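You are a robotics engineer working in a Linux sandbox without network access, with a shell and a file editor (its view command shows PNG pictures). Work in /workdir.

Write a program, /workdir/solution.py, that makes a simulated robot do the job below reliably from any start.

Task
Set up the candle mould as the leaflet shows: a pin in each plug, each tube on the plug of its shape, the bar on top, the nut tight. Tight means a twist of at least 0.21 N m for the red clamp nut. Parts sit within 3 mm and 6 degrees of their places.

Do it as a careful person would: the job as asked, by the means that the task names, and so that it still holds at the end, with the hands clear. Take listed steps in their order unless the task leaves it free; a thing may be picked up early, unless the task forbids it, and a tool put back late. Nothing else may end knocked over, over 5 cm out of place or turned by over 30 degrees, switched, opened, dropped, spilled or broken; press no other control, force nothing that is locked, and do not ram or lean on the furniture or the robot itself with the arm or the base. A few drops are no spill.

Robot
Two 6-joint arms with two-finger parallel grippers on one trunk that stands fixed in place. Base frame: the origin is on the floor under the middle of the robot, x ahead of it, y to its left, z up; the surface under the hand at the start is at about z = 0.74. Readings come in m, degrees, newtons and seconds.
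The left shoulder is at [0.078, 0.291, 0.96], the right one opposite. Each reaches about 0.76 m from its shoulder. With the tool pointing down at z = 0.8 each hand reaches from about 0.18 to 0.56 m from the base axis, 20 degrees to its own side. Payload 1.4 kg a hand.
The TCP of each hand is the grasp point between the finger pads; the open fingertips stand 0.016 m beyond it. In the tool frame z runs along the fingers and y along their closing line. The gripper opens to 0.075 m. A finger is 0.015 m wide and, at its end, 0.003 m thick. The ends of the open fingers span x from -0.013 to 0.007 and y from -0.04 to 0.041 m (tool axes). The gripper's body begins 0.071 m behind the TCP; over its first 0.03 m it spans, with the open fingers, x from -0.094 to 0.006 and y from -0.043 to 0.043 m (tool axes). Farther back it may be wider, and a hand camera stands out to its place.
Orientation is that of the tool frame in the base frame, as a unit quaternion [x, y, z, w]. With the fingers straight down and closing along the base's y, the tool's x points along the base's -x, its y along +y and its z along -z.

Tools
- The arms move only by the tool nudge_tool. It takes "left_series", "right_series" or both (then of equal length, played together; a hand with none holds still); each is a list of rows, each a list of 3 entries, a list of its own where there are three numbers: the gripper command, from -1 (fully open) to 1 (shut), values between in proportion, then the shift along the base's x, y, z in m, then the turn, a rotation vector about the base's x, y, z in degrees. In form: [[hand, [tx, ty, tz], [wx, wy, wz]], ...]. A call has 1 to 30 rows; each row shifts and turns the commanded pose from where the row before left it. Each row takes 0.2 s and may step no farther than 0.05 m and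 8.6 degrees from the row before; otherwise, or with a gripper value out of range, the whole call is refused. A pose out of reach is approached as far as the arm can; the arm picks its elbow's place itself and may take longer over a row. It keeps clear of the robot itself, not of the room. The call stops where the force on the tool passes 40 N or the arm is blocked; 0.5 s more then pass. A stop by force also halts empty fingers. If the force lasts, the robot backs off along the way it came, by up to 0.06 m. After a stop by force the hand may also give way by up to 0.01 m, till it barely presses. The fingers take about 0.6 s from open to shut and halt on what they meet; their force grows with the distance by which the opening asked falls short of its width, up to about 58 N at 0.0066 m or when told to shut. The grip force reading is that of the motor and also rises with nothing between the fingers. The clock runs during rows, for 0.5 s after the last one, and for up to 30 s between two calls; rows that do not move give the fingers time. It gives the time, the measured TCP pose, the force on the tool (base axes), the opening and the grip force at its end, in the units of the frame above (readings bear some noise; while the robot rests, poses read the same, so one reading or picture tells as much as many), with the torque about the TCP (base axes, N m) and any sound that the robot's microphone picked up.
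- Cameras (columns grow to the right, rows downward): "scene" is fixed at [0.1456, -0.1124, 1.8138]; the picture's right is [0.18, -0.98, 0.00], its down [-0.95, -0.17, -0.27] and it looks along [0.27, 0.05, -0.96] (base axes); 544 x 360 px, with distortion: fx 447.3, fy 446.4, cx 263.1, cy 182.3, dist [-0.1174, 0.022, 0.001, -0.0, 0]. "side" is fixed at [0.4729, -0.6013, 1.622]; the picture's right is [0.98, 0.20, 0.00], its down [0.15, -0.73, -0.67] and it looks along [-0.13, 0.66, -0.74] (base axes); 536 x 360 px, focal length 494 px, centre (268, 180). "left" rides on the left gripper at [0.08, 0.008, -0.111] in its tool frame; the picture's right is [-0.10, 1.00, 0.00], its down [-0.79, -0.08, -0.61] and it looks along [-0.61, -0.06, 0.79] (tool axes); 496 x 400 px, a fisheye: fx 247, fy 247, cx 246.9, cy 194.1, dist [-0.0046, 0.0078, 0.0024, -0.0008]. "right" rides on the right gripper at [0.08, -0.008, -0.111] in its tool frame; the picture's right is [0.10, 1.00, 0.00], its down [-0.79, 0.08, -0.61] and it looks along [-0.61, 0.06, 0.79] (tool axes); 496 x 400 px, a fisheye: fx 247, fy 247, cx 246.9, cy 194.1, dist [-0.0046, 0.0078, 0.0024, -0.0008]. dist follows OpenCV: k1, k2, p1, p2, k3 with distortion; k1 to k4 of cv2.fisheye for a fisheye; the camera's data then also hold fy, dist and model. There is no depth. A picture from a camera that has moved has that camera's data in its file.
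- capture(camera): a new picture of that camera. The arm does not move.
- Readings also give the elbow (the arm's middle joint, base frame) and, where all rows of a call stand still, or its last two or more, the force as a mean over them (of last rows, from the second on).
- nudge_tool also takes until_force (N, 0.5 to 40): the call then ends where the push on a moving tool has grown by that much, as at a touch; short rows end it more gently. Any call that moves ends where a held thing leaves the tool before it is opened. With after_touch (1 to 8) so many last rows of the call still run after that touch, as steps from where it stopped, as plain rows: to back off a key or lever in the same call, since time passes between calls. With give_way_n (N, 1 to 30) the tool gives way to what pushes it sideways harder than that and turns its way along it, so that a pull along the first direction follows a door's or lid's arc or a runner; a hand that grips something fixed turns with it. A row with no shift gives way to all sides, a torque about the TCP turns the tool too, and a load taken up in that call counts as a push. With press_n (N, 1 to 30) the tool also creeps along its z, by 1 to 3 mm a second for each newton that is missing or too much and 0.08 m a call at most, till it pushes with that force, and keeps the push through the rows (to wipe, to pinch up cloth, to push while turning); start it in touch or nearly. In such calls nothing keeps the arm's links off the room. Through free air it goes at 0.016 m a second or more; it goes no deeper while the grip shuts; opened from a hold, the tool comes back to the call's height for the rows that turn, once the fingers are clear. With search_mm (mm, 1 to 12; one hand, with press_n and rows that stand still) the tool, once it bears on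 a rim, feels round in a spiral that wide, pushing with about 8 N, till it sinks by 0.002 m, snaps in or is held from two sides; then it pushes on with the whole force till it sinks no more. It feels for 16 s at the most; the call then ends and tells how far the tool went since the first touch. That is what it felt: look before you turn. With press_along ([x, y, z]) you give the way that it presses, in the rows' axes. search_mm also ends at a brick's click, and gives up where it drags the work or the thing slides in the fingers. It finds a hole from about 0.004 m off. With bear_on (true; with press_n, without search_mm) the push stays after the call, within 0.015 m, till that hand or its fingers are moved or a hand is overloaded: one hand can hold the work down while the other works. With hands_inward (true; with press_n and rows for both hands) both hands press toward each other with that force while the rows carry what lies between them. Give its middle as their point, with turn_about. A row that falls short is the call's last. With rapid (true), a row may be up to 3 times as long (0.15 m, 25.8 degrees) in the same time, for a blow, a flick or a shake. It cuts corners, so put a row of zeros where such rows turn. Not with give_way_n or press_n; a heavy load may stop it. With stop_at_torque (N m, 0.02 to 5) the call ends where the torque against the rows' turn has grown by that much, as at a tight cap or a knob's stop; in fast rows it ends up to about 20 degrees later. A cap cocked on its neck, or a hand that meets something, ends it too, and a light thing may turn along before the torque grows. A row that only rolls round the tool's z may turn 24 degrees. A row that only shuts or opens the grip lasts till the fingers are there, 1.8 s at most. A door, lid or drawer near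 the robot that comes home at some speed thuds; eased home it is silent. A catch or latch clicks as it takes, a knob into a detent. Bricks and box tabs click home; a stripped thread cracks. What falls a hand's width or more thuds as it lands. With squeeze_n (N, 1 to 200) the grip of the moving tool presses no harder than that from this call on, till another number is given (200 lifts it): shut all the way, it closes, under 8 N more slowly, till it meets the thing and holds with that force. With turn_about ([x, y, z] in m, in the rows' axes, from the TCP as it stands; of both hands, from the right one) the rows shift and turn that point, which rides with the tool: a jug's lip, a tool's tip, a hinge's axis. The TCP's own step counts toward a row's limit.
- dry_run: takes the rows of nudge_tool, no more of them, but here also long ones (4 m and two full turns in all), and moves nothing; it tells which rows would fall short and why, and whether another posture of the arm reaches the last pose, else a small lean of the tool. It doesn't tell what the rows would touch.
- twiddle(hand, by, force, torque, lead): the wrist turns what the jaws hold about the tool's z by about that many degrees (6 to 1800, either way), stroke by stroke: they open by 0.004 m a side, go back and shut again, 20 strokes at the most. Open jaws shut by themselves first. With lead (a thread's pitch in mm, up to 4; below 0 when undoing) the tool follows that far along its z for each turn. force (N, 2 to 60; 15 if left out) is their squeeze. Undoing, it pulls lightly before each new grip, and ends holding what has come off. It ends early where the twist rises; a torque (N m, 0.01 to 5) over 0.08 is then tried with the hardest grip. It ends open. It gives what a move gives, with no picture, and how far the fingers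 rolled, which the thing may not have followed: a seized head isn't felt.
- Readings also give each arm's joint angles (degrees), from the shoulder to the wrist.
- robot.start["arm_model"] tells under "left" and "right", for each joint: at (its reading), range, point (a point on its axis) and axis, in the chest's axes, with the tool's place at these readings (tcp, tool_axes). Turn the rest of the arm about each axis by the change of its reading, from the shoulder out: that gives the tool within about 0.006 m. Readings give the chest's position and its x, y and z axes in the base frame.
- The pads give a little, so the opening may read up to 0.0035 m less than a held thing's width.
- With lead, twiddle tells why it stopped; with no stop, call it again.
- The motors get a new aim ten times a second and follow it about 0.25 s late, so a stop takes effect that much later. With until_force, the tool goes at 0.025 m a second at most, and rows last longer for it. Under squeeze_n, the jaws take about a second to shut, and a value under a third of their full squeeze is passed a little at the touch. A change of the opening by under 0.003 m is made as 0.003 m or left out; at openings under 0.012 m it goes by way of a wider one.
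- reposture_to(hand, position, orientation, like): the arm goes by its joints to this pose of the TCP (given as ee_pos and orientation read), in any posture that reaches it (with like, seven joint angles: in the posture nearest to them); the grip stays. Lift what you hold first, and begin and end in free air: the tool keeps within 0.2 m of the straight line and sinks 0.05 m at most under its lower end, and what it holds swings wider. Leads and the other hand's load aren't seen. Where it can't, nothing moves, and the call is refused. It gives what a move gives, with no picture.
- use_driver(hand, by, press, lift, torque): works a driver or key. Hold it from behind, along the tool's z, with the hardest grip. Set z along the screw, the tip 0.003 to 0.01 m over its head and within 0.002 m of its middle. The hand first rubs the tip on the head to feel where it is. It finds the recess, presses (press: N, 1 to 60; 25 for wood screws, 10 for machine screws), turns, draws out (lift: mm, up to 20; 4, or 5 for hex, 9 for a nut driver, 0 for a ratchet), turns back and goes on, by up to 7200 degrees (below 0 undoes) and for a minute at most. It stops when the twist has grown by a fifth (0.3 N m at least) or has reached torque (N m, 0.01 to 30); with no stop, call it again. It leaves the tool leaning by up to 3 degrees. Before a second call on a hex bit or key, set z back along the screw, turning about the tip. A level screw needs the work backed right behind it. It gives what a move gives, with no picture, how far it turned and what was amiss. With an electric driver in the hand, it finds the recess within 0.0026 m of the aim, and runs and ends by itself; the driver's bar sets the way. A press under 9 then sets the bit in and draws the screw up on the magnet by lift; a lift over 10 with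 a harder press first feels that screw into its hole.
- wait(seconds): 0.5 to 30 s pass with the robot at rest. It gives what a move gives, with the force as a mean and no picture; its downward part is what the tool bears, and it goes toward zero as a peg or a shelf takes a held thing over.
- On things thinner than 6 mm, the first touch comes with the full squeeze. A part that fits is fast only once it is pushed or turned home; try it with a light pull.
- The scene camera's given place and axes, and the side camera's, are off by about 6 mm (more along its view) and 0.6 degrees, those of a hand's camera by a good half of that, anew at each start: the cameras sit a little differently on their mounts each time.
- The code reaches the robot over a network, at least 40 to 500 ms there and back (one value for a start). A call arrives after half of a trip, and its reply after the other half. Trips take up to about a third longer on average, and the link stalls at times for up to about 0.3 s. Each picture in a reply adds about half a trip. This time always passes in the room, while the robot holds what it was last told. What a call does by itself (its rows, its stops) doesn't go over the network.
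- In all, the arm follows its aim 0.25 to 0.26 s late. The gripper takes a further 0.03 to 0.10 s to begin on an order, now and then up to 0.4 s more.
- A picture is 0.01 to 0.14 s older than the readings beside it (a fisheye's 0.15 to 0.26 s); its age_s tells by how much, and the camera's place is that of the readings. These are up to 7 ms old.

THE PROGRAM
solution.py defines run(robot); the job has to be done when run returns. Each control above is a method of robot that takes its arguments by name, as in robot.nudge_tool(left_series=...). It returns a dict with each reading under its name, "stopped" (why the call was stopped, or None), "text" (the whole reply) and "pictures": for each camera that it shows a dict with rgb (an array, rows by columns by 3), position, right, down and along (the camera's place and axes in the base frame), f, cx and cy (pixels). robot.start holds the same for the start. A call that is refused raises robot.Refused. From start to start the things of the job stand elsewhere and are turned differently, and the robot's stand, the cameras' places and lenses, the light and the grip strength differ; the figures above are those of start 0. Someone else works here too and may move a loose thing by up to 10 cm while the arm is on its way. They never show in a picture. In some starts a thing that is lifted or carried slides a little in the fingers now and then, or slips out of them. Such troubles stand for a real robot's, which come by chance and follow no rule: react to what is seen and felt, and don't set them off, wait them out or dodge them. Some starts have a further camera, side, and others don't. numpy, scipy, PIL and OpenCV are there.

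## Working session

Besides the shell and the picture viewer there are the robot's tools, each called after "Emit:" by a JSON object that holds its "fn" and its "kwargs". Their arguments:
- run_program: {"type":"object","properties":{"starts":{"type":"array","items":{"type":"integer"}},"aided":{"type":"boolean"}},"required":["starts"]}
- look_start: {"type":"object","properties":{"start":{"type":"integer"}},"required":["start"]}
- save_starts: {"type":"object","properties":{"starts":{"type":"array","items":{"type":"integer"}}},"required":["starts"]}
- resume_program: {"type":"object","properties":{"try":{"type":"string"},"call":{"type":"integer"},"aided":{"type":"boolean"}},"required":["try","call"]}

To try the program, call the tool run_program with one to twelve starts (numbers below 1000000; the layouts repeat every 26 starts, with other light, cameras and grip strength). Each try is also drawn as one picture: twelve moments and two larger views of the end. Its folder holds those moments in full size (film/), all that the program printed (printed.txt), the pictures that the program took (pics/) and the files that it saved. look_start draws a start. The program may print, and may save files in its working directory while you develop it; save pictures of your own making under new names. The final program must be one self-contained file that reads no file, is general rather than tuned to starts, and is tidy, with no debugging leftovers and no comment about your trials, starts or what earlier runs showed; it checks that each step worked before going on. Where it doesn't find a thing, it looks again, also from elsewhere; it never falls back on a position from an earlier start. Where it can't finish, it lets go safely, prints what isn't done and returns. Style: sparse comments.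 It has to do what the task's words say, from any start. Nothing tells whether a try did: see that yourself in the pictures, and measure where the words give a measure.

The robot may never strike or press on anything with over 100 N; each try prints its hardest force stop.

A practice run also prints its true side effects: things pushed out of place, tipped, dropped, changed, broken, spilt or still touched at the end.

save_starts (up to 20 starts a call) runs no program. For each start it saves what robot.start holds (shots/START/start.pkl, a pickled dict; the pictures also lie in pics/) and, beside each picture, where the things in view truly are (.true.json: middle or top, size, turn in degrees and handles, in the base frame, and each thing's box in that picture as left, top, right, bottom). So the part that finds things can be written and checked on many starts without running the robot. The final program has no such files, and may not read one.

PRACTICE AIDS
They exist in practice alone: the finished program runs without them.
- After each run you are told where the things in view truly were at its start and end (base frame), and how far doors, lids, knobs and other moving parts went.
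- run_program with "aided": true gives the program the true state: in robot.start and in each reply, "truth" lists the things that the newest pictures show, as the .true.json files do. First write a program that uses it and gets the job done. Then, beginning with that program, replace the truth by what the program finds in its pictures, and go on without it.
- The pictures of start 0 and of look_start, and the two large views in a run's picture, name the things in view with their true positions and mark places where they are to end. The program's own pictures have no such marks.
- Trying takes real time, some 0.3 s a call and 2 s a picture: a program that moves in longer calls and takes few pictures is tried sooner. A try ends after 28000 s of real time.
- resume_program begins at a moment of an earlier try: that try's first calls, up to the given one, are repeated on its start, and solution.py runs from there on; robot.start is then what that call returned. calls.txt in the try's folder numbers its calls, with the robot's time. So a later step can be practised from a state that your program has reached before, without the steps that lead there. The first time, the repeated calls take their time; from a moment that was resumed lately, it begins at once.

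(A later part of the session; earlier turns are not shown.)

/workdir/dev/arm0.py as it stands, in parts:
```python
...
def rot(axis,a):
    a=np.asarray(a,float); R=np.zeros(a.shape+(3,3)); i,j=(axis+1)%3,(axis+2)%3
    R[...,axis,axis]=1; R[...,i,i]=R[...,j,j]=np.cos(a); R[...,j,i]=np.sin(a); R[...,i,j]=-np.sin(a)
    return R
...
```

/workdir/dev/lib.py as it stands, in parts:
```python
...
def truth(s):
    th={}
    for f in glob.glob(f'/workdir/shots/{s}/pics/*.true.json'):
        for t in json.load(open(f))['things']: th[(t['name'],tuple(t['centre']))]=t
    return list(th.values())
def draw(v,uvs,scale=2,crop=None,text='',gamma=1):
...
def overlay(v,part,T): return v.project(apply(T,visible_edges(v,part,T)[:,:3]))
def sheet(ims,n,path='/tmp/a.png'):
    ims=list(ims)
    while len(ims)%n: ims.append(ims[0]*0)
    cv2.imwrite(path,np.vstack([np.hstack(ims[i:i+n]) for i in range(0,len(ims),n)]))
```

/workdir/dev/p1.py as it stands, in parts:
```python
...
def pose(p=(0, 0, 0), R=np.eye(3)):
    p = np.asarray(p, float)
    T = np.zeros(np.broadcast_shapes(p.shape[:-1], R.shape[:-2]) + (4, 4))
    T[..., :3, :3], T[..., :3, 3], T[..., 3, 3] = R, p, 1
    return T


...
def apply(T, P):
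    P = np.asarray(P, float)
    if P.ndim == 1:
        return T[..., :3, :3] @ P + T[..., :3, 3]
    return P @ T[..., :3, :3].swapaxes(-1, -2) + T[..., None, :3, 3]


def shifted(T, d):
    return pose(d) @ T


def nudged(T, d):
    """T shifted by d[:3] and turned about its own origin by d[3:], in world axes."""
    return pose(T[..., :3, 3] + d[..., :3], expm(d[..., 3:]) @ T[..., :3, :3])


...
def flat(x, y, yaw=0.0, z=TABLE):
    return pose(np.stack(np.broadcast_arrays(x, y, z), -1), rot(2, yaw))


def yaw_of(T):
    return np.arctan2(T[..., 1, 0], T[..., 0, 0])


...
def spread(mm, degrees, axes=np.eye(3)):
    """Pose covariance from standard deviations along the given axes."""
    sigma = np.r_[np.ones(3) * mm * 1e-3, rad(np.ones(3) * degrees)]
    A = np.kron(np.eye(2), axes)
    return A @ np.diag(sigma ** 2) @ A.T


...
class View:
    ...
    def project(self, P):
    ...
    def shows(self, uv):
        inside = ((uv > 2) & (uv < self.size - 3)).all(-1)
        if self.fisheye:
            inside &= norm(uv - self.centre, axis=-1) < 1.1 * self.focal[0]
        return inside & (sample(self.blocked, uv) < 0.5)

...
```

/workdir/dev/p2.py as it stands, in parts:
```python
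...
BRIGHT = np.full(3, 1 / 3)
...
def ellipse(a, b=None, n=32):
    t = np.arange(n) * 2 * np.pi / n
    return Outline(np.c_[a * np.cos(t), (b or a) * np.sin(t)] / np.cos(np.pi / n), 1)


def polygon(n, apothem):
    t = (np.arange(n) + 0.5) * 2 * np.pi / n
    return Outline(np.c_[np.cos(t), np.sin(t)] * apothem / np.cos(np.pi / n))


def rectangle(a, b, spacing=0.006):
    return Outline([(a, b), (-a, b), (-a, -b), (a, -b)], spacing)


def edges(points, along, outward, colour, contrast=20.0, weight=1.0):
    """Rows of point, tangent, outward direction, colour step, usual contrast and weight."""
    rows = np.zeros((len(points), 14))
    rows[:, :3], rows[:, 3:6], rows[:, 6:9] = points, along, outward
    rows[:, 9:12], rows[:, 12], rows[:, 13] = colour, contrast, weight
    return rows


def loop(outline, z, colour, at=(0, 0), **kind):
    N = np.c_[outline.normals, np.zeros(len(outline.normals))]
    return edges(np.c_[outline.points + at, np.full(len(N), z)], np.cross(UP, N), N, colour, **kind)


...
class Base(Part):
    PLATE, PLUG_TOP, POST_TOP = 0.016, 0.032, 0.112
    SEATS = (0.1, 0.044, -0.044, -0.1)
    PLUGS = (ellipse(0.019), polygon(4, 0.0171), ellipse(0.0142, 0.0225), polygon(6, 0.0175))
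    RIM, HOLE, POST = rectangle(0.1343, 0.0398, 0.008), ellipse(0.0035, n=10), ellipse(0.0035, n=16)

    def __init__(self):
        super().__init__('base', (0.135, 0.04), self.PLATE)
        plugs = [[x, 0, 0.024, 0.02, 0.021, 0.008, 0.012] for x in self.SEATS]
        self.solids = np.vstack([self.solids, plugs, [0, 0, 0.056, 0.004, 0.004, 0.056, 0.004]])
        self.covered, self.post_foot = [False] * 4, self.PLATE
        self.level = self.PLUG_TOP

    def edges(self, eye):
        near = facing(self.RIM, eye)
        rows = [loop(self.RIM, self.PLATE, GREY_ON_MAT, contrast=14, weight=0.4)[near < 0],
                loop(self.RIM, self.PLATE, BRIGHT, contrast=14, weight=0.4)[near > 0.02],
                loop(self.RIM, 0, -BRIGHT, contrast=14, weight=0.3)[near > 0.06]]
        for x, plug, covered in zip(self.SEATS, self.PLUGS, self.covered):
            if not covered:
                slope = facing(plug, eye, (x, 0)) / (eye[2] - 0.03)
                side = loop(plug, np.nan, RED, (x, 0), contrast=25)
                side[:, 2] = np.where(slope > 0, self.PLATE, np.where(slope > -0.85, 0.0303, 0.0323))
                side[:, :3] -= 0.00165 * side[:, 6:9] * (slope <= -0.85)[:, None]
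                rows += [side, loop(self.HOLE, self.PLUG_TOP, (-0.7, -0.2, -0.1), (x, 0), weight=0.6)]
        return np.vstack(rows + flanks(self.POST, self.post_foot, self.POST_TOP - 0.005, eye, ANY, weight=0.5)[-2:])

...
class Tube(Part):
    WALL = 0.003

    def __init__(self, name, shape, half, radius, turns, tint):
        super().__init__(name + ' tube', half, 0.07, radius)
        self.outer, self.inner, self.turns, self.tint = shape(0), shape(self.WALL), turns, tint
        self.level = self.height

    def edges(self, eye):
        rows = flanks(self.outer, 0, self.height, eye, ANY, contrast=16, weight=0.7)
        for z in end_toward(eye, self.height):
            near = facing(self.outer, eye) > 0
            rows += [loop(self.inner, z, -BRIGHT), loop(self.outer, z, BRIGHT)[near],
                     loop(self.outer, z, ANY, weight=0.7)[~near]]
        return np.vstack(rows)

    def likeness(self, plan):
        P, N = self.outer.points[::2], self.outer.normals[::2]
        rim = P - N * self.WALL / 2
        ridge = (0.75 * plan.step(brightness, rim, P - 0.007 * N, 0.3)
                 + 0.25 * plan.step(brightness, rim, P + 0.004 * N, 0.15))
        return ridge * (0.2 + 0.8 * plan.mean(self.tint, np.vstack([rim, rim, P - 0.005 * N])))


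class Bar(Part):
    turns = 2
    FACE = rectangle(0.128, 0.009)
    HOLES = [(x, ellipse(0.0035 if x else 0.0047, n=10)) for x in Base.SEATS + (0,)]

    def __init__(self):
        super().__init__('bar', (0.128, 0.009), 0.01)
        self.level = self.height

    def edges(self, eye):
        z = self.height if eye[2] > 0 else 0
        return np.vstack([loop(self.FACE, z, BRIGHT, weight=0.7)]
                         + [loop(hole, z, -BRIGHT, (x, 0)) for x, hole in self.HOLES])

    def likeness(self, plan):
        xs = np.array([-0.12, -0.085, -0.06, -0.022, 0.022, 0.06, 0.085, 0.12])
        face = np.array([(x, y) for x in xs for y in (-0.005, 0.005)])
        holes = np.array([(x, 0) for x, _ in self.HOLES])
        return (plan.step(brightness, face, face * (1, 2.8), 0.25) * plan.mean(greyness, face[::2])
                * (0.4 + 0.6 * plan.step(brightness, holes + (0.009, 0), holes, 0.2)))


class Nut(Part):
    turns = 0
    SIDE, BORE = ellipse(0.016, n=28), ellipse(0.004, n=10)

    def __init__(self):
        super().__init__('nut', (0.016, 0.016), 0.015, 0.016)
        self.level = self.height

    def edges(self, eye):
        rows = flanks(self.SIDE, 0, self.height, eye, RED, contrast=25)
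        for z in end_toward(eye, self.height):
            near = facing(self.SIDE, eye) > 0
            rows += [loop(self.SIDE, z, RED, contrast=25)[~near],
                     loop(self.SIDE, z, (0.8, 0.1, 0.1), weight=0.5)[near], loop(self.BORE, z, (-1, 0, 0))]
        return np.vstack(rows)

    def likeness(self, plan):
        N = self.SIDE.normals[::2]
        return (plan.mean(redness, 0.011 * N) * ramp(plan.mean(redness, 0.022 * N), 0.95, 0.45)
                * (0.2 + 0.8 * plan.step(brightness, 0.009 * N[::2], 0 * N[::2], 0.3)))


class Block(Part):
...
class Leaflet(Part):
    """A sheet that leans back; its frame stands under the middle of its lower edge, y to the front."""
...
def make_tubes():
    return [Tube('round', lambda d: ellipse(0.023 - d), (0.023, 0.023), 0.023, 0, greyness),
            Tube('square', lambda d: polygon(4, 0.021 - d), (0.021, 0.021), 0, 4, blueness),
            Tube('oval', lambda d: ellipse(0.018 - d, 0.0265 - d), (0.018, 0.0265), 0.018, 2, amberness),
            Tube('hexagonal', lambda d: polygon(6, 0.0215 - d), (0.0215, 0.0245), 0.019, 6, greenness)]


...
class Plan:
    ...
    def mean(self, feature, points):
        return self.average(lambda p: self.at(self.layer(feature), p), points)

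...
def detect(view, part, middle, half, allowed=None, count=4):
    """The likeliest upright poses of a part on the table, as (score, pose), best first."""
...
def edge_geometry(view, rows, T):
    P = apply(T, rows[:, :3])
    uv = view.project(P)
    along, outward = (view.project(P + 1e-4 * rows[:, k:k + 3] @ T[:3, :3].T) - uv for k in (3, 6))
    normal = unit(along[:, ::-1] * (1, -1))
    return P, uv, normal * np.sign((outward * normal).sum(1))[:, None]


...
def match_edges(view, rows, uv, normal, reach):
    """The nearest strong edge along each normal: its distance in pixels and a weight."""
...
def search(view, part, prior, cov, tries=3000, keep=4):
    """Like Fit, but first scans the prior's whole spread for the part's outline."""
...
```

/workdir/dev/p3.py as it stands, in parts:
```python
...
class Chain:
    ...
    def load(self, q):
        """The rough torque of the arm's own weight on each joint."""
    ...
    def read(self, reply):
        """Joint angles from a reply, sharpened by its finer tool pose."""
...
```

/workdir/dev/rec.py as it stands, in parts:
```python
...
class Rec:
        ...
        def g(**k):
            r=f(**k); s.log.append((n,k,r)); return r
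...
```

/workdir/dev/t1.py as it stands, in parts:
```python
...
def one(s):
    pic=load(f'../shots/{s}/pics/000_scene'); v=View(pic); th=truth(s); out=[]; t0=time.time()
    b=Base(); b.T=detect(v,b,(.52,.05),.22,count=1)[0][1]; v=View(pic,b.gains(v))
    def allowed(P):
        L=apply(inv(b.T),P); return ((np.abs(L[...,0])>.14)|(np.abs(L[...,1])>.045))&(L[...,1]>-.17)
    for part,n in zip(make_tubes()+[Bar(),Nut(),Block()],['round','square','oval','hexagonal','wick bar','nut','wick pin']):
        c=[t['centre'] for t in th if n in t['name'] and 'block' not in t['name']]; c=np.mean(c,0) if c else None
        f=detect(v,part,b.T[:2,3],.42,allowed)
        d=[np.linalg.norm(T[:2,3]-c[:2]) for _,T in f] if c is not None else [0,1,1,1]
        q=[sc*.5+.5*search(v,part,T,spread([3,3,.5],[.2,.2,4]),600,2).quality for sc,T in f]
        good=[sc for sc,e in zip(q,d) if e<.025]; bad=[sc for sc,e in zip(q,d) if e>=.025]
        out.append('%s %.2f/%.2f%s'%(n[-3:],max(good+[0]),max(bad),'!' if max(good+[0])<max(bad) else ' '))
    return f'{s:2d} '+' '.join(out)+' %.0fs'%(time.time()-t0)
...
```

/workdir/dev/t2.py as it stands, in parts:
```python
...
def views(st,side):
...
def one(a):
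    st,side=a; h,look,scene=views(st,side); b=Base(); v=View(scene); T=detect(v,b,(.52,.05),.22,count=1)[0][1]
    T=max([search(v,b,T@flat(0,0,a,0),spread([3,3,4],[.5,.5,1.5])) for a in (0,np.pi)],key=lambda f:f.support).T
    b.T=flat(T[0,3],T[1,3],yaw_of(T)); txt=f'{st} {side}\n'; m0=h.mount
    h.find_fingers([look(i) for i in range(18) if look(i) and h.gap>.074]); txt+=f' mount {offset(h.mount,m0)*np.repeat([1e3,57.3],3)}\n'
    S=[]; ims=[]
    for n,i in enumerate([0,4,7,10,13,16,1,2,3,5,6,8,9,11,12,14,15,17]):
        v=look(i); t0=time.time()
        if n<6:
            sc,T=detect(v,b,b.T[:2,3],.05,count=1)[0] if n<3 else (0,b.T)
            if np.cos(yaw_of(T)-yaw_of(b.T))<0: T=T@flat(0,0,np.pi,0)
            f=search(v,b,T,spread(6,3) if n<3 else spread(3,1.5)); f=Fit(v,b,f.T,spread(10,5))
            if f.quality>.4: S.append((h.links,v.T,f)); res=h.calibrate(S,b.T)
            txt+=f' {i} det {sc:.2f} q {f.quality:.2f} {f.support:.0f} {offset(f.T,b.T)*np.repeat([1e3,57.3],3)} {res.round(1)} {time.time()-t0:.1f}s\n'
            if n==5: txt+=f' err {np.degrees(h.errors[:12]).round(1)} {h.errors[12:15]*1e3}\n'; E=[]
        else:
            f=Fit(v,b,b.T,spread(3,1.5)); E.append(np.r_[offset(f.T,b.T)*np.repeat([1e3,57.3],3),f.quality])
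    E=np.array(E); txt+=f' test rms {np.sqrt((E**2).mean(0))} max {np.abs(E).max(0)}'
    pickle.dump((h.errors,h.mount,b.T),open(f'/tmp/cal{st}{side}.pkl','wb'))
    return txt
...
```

View /tmp/a.png

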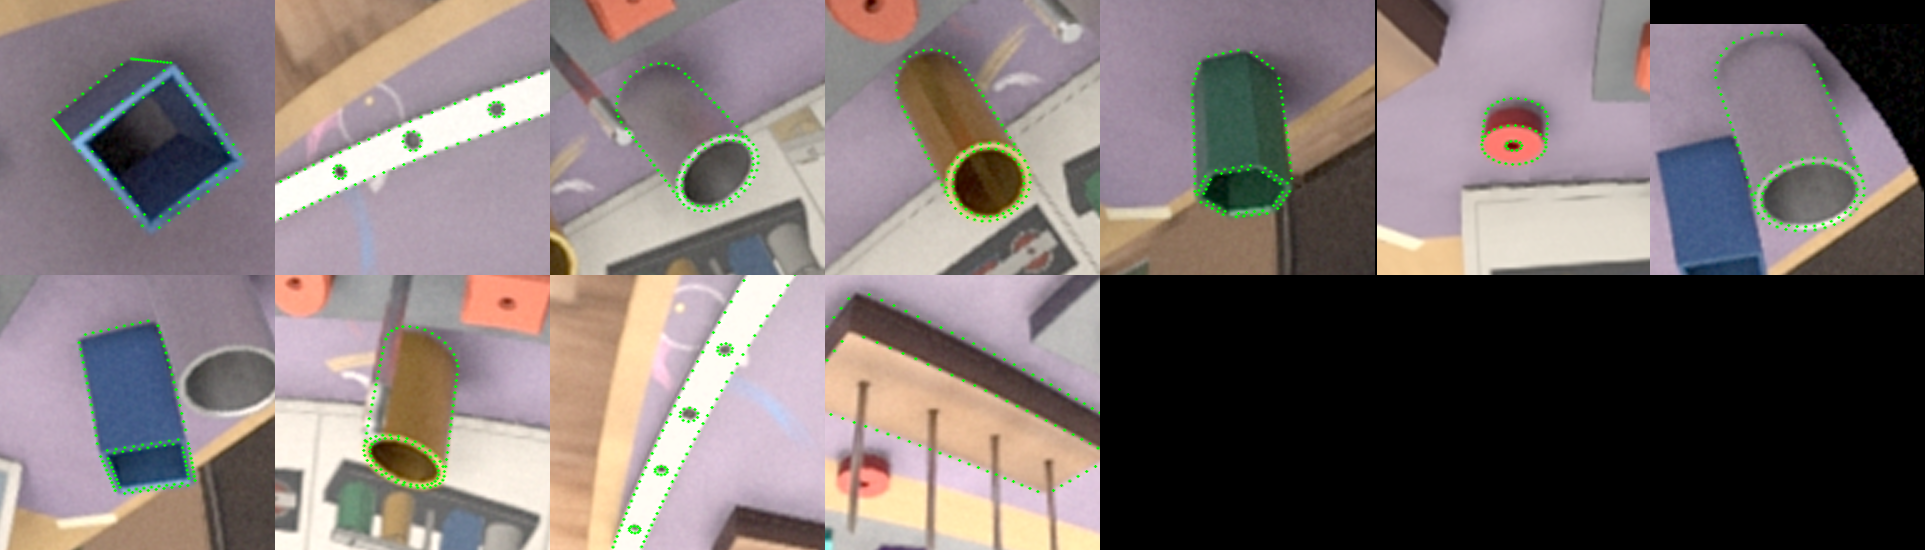

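```bash
cd /workdir/dev; cat > t3.py <<'E'
from t2 import *
def mk(n,p):
    p=np.array(p)*1e-3
    if n in('round','square','oval','hexagonal'):
        sh={'round':lambda d:ellipse(p[0]-d),'square':lambda d:polygon(4,p[0]-d),'oval':lambda d:ellipse(p[0]-d,p[3]-d),'hexagonal':lambda d:polygon(6,p[0]-d)}[n]
        t=[t for t in make_tubes() if n in t.name][0]; t.outer,t.inner=sh(0),sh(p[1]); t.height=p[2]; return t
    if n=='nut': t=Nut(); t.SIDE,t.BORE,t.height=ellipse(p[0],n=28),ellipse(p[1],n=10),p[2]; return t
    if n=='wick bar': t=Bar(); t.FACE=rectangle(p[0],p[1]); t.height=p[2]; t.HOLES=[(x,ellipse(p[3] if x else p[4],n=10)) for x in Base.SEATS+(0,)]; return t
    t=Block(); t.FACE=rectangle(p[0],p[1]); t.height=p[2]; return t
P0={'round':[23,3,70],'square':[21,3,70],'oval':[18,3,70,26.5],'hexagonal':[21.5,3,70],'nut':[16,4,15],'wick bar':[128,9,10,3.5,4.7],'wick pin':[75,25,26]}
O=[]
for st,Tb in((0,flat(.48,.145,np.pi/2)),(3,flat(.53,-.005,np.pi/2)),(4,None)):
  th=truth(st)
  for side in('left','right'):
    h,look,scene=views(st,side); h.errors,h.mount,T=pickle.load(open(f'/tmp/cal{st}{side}.pkl','rb')); b=Base()
    for i in range(0,18):
        v=look(i); f=Fit(v,b,T,spread(3,.2)); v.T=shifted(T if Tb is None else Tb,[0,0,.003])@inv(f.T)@v.T
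        for n in P0:
            c=[t['centre'] for t in th if n in t['name'] and 'block' not in t['name']]
            if not c: continue
            part=mk(n,P0[n]); c=np.mean(c,0); P=np.r_[c[:2],.74+part.level]
            if np.linalg.norm(P-v.eye)>.33 or not v.shows(v.project(P[None]+np.array([[0,0,0],[.02,0,0],[-.02,0,0],[0,.02,0],[0,-.02,0]]))).all(): continue
            d=detect(v,part,c,.03,count=2); g=search(v,part,d[0][1],spread([3,3,.7],[.3,.3,4]),600,2)
            O.append((n,v,g.T,c,Tb is not None))
for n in P0:
    p=np.array(P0[n],float); U=[o for o in O if o[0]==n]; cov=spread([3,3,.7],[.2,.2,4])
    for it in range(5):
        H=np.eye(len(p))/1.5**2; H[2,2]=1/.15**2; g=H@(P0[n]-p); E=[]
        for _,v,T,c,ok in U:
            part=mk(n,p); pr=flat(T[0,3],T[1,3],yaw_of(T)); f=Fit(v,part,pr,cov,T); eye=apply(inv(f.T),v.eye); rows=part.edges(eye); P,uv,nn=edge_geometry(v,rows,f.T)
            dist,s=match_edges(v,rows,uv,nn,1.5); w=s*v.shows(uv)*rows[:,13]/(1+(dist/.9)**2)**2/.6**2
            try: Js=np.array([((v.project(apply(f.T,mk(n,p+1e-3*e).edges(eye)[:,:3]))-uv)*nn).sum(1)/1e-3 for e in np.eye(len(p))]).T
            except ValueError: continue
            J=((v.project(apply(nudged(f.T,1e-6*np.eye(6)),rows[:,:3]))-uv)*nn).sum(-1).T/1e-6
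            A=J.T@(J*w[:,None])+np.linalg.inv(cov); B=J.T@(Js*w[:,None]); H+=Js.T@(Js*w[:,None])-B.T@np.linalg.solve(A,B); g+=Js.T@(w*dist)
            if ok: E.append(np.r_[(f.T[:3,3]-np.r_[c[:2],.74])*1e3,f.quality])
        p+=np.linalg.solve(H,g)
    print(n,len(U),p.round(2),'err',np.mean(E,0).round(2),np.std(E,0).round(2))
E
python3 t3.py; python3 - <<'E'
import json,glob
seen={}
for f in glob.glob('/workdir/shots/*/pics/*.true.json'):
    for t in json.load(open(f))['things']:
        if 'tile' not in t['name']: seen.setdefault(t['name'],t)
for n,t in seen.items(): print({k:v for k,v in t.items() if k!='box'})
E
```

```text
round 32 [23.13  3.28 69.42] err [-0.69 -0.08 -0.21  0.64] [0.31 0.29 0.22 0.05]
square 18 [21.  3. 70.] err nan nan
oval 50 [18.22  3.18 69.29 26.45] err [-0.44  0.02 -0.06  0.7 ] [0.33 0.43 0.32 0.05]
hexagonal 7 [21.35  3.15 69.62] err [-0.91 -0.24 -0.26  0.65] [0.24 0.08 0.23 0.04]
nut 10 [15.5   3.54 14.96] err [-0.53  0.01 -0.12  0.66] [0.17 0.11 0.05 0.01]
wick bar 56 [127.91   9.01   9.29   3.12   4.28] err [ 0.32 -0.31 -0.21  0.89] [0.25 0.73 0.28 0.06]
wick pin 9 [74.86 24.82 25.42] err [-0.85  1.82 -0.48  0.89] [0.31 0.6  0.2  0.01]
{'name': 'wick pin', 'centre': [0.44, -0.191, 0.793], 'size': [0.004, 0.004, 0.09], 'yaw': -96.0, 'tilt': 2, 'foot_top_z': [0.748, 0.838]}
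{'name': 'round mould tube', 'centre': [0.472, 0.197, 0.775], 'size': [0.046, 0.046, 0.07], 'yaw': -5.0, 'tilt': 0, 'foot_top_z': [0.74, 0.81]}
{'name': 'square mould tube', 'centre': [0.542, 0.207, 0.775], 'size': [0.042, 0.042, 0.07], 'yaw': -42.0, 'tilt': 0, 'foot_top_z': [0.74, 0.81]}
{'name': 'oval mould tube', 'centre': [0.619, 0.004, 0.775], 'size': [0.036, 0.053, 0.07], 'yaw': 122.0, 'tilt': 0, 'foot_top_z': [0.74, 0.81]}
{'name': 'hexagonal mould tube', 'centre': [0.384, 0.259, 0.775], 'size': [0.043, 0.05, 0.07], 'yaw': -27.0, 'tilt': 0, 'foot_top_z': [0.74, 0.81]}
{'name': 'wick bar', 'centre': [0.374, -0.087, 0.745], 'size': [0.256, 0.018, 0.01], 'yaw': -98.0, 'tilt': 0, 'foot_top_z': [0.74, 0.75]}
{'name': 'red clamp nut', 'centre': [0.477, -0.28, 0.747], 'size': [0.032, 0.032, 0.015], 'yaw': -178.0, 'tilt': 0, 'foot_top_z': [0.74, 0.755]}
{'name': 'candle mould base', 'centre': [0.53, -0.005, 0.796], 'size': [0.27, 0.08, 0.112], 'yaw': -90.0, 'tilt': 0, 'foot_top_z': [0.74, 0.852]}
{'name': 'wick pin block', 'centre': [0.43, -0.153, 0.753], 'size': [0.05, 0.15, 0.026], 'yaw': -99.0, 'tilt': 0, 'foot_top_z': [0.74, 0.766]}
{'name': 'leaflet', 'centre': [0.685, 0.034, 0.873], 'size': [0.42, 0.193, 0.265], 'yaw': -92.0, 'tilt': 0, 'foot_top_z': [0.74, 1.005]}
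numpy/_core/fromnumeric.py:3860: RuntimeWarning: Mean of empty slice.
  return _methods._mean(a, axis=axis, dtype=dtype,
numpy/_core/_methods.py:144: RuntimeWarning: invalid value encountered in scalar divide
  ret = ret.dtype.type(ret / rcount)
numpy/_core/_methods.py:222: RuntimeWarning: Degrees of freedom <= 0 for slice
  ret = _var(a, axis=axis, dtype=dtype, out=out, ddof=ddof,
numpy/_core/_methods.py:180: RuntimeWarning: invalid value encountered in divide
  arrmean = um.true_divide(arrmean, div, out=arrmean,
numpy/_core/_methods.py:214: RuntimeWarning: invalid value encountered in scalar divide
  ret = ret.dtype.type(ret / rcount)
```

```bash
cd /workdir/dev; python3 - <<'E'
s=open('p2.py').read()
s=s.replace("PLATE, PLUG_TOP, POST_TOP = 0.016, 0.032, 0.112","PLATE, PLUG_TOP, POST_TOP = 0.0198, 0.0358, 0.112")
s=s.replace("plugs = [[x, 0, 0.024, 0.02,","plugs = [[x, 0, 0.028, 0.02,")
s=s.replace("loop(self.RIM, 0, -BRIGHT","loop(self.RIM, 0.0038, -BRIGHT")
s=s.replace("/ (eye[2] - 0.03)","/ (eye[2] - self.PLUG_TOP)").replace("np.where(slope > -0.85, 0.0303, 0.0323))","self.PLUG_TOP + np.where(slope > -0.85, -0.0017, 0.0003))")
s=s.replace("ellipse(0.0035 if x else 0.0047, n=10)","ellipse(0.0031 if x else 0.0043, n=10)")
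s=s.replace("ellipse(0.016, n=28), ellipse(0.004, n=10)","ellipse(0.0155, n=28), ellipse(0.0035, n=10)")
s=s.replace("WALL = 0.003","WALL = 0.0032").replace("ellipse(0.023 - d)","ellipse(0.0231 - d)").replace("ellipse(0.018 - d, 0.0265 - d)","ellipse(0.0182 - d, 0.0265 - d)").replace("polygon(6, 0.0215 - d)","polygon(6, 0.0214 - d)")
open('p2.py','w').write(s)
E
python3 t2.py | grep -E "test|err"; cat > /tmp/x.py <<'E'
import sys; sys.path.insert(0,'/workdir/dev')
from t2 import *
ims=[]
for st in(0,3,4):
  for side in('left','right'):
    h,look,scene=views(st,side); h.errors,h.mount,T=pickle.load(open(f'/tmp/cal{st}{side}.pkl','rb')); L=Leaflet()
    pr=T@pose((0,-.12,0),rot(0,L.LEAN))
    for i in (2,5,8,11,14):
        v=look(i); f=search(v,L,pr,spread([12,15,2],[5,.3,4],T[:3,:3]),6000); r=inv(T)@f.T
        print(st,side,i,round(f.quality,2),round(f.support),r[:3,3],np.degrees(Rotation.from_matrix(r[:3,:3]).as_euler('xyz')))
        if i==5: ims.append(draw(v,[(overlay(v,L,f.T),(0,255,0))],1.2))
sheet(ims,3)
E
python3 /tmp/x.py
```

```text
 err [ 0.2 -0.7  0.3  2.3 -0.5  4.9  0.   0.   0.1  0.2  0.9  0. ] [ 1.327 -0.317  1.482]
 test rms [0.696 0.503 0.516 0.239 0.809 0.108 0.702] max [1.526 1.083 0.891 0.455 1.28  0.263 0.759]
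 err [ 0.   0.3 -0.2  1.  -1.   1.6  0.   0.   0.   0.2  1.   0. ] [1.516 0.814 1.32 ]
 test rms [0.884 0.725 0.559 0.138 0.494 0.092 0.686] max [1.566 1.486 0.954 0.287 1.303 0.151 0.788]
 err [-0.  -0.2 -1.1 -2.2 -2.9  4.1  0.   0.   0.1  0.4  1.   0. ] [ 1.482 -0.343  1.438]
 test rms [0.721 0.629 0.657 0.175 0.604 0.165 0.728] max [1.588 1.032 1.546 0.348 1.072 0.37  0.794]
 err [ 0.1 -0.4  0.1  0.1 -0.2  1.7  0.   0.   0.   0.   1.1  0. ] [ 1.776 -0.26   1.148]
 test rms [0.973 0.822 0.694 0.199 0.428 0.157 0.729] max [1.789 1.514 1.587 0.317 1.    0.334 0.814]
 err [-0.2 -0.8  0.6 -1.8 -1.1 -1.   0.   0.   0.1  0.3  0.8  0. ] [ 1.997 -0.484  1.618]
 test rms [0.353 0.879 0.845 0.211 0.29  0.115 0.765] max [0.896 1.379 1.236 0.398 0.515 0.187 0.804]
 err [-0.  -0.2 -0.  -1.7 -0.2  0.8  0.   0.   0.   0.1  0.9  0. ] [0.263 0.301 1.968]
 test rms [0.662 0.957 0.733 0.276 0.192 0.179 0.611] max [1.311 2.067 1.145 0.465 0.478 0.338 0.694]
0 left 2 0.82 45 [-0.    -0.135  0.006] [28.874 -0.209  0.233]
0 left 5 0.79 44 [-0.003 -0.135  0.005] [28.954 -0.134  0.073]
0 left 8 0.77 46 [-0.001 -0.135  0.004] [29.338 -0.295  0.607]
0 left 11 0.69 24 [ 0.    -0.135  0.004] [28.971  0.133 -0.412]
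0 left 14 0.69 23 [-0.004 -0.137  0.   ] [29.849  0.015 -0.002]
0 right 2 0.76 47 [ 0.001 -0.134  0.004] [29.374  0.143 -0.217]
0 right 5 0.71 30 [ 0.    -0.139  0.   ] [27.852 -0.022 -0.004]
0 right 8 0.73 34 [-0.002 -0.133  0.006] [29.696 -0.37   0.327]
0 right 11 0.99 13 [ 0.006 -0.136  0.   ] [29.826 -0.015 -0.367]
0 right 14 0.69 29 [ 0.008 -0.138 -0.   ] [30.164  0.051 -0.093]
3 left 2 0.8 30 [ 0.001 -0.136  0.004] [27.439  0.106 -0.558]
3 left 5 0.86 46 [ 0.    -0.134  0.005] [28.63   0.009  0.082]
3 left 8 0.79 49 [ 0.001 -0.134  0.004] [29.076 -0.306  0.521]
3 left 11 0.82 35 [ 0.004 -0.134  0.007] [28.936  0.147 -0.073]
3 left 14 0.81 39 [ 0.002 -0.136  0.004] [27.788 -0.365 -0.008]
3 right 2 0.85 33 [-0.    -0.136  0.003] [27.305 -0.081  0.337]
3 right 5 0.75 42 [ 0.    -0.138  0.004] [27.586 -0.169 -0.092]
3 right 8 0.75 27 [ 0.008 -0.138  0.   ] [29.5   -0.016 -0.266]
3 right 11 0.78 27 [ 0.    -0.137  0.001] [26.842  0.155  0.235]
3 right 14 0.84 43 [ 0.001 -0.133  0.006] [29.34  -0.129  0.149]
4 left 2 0.82 49 [-0.    -0.137  0.006] [28.077 -0.034  0.109]
4 left 5 0.87 37 [ 0.    -0.135  0.004] [28.217 -0.207 -0.215]
4 left 8 0.83 31 [-0.004 -0.143  0.001] [28.843  0.009  0.26 ]
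4 left 11 0.86 34 [ 0.004 -0.144  0.001] [28.872 -0.038  0.172]
4 left 14 0.76 42 [ 0.002 -0.137  0.003] [27.514 -0.18  -0.096]
4 right 2 0.88 39 [-0.004 -0.135  0.006] [29.655 -0.33   0.079]
4 right 5 0.88 37 [-0.003 -0.133  0.006] [29.825 -0.288 -0.012]
4 right 8 0.9 30 [ 0.012 -0.136 -0.   ] [30.21   0.021 -0.213]
4 right 11 0.91 28 [ 0.01  -0.136 -0.   ] [30.004  0.017  0.072]
4 right 14 0.0 0 [ 0.   -0.12  0.  ] [27.  0.  0.]
```

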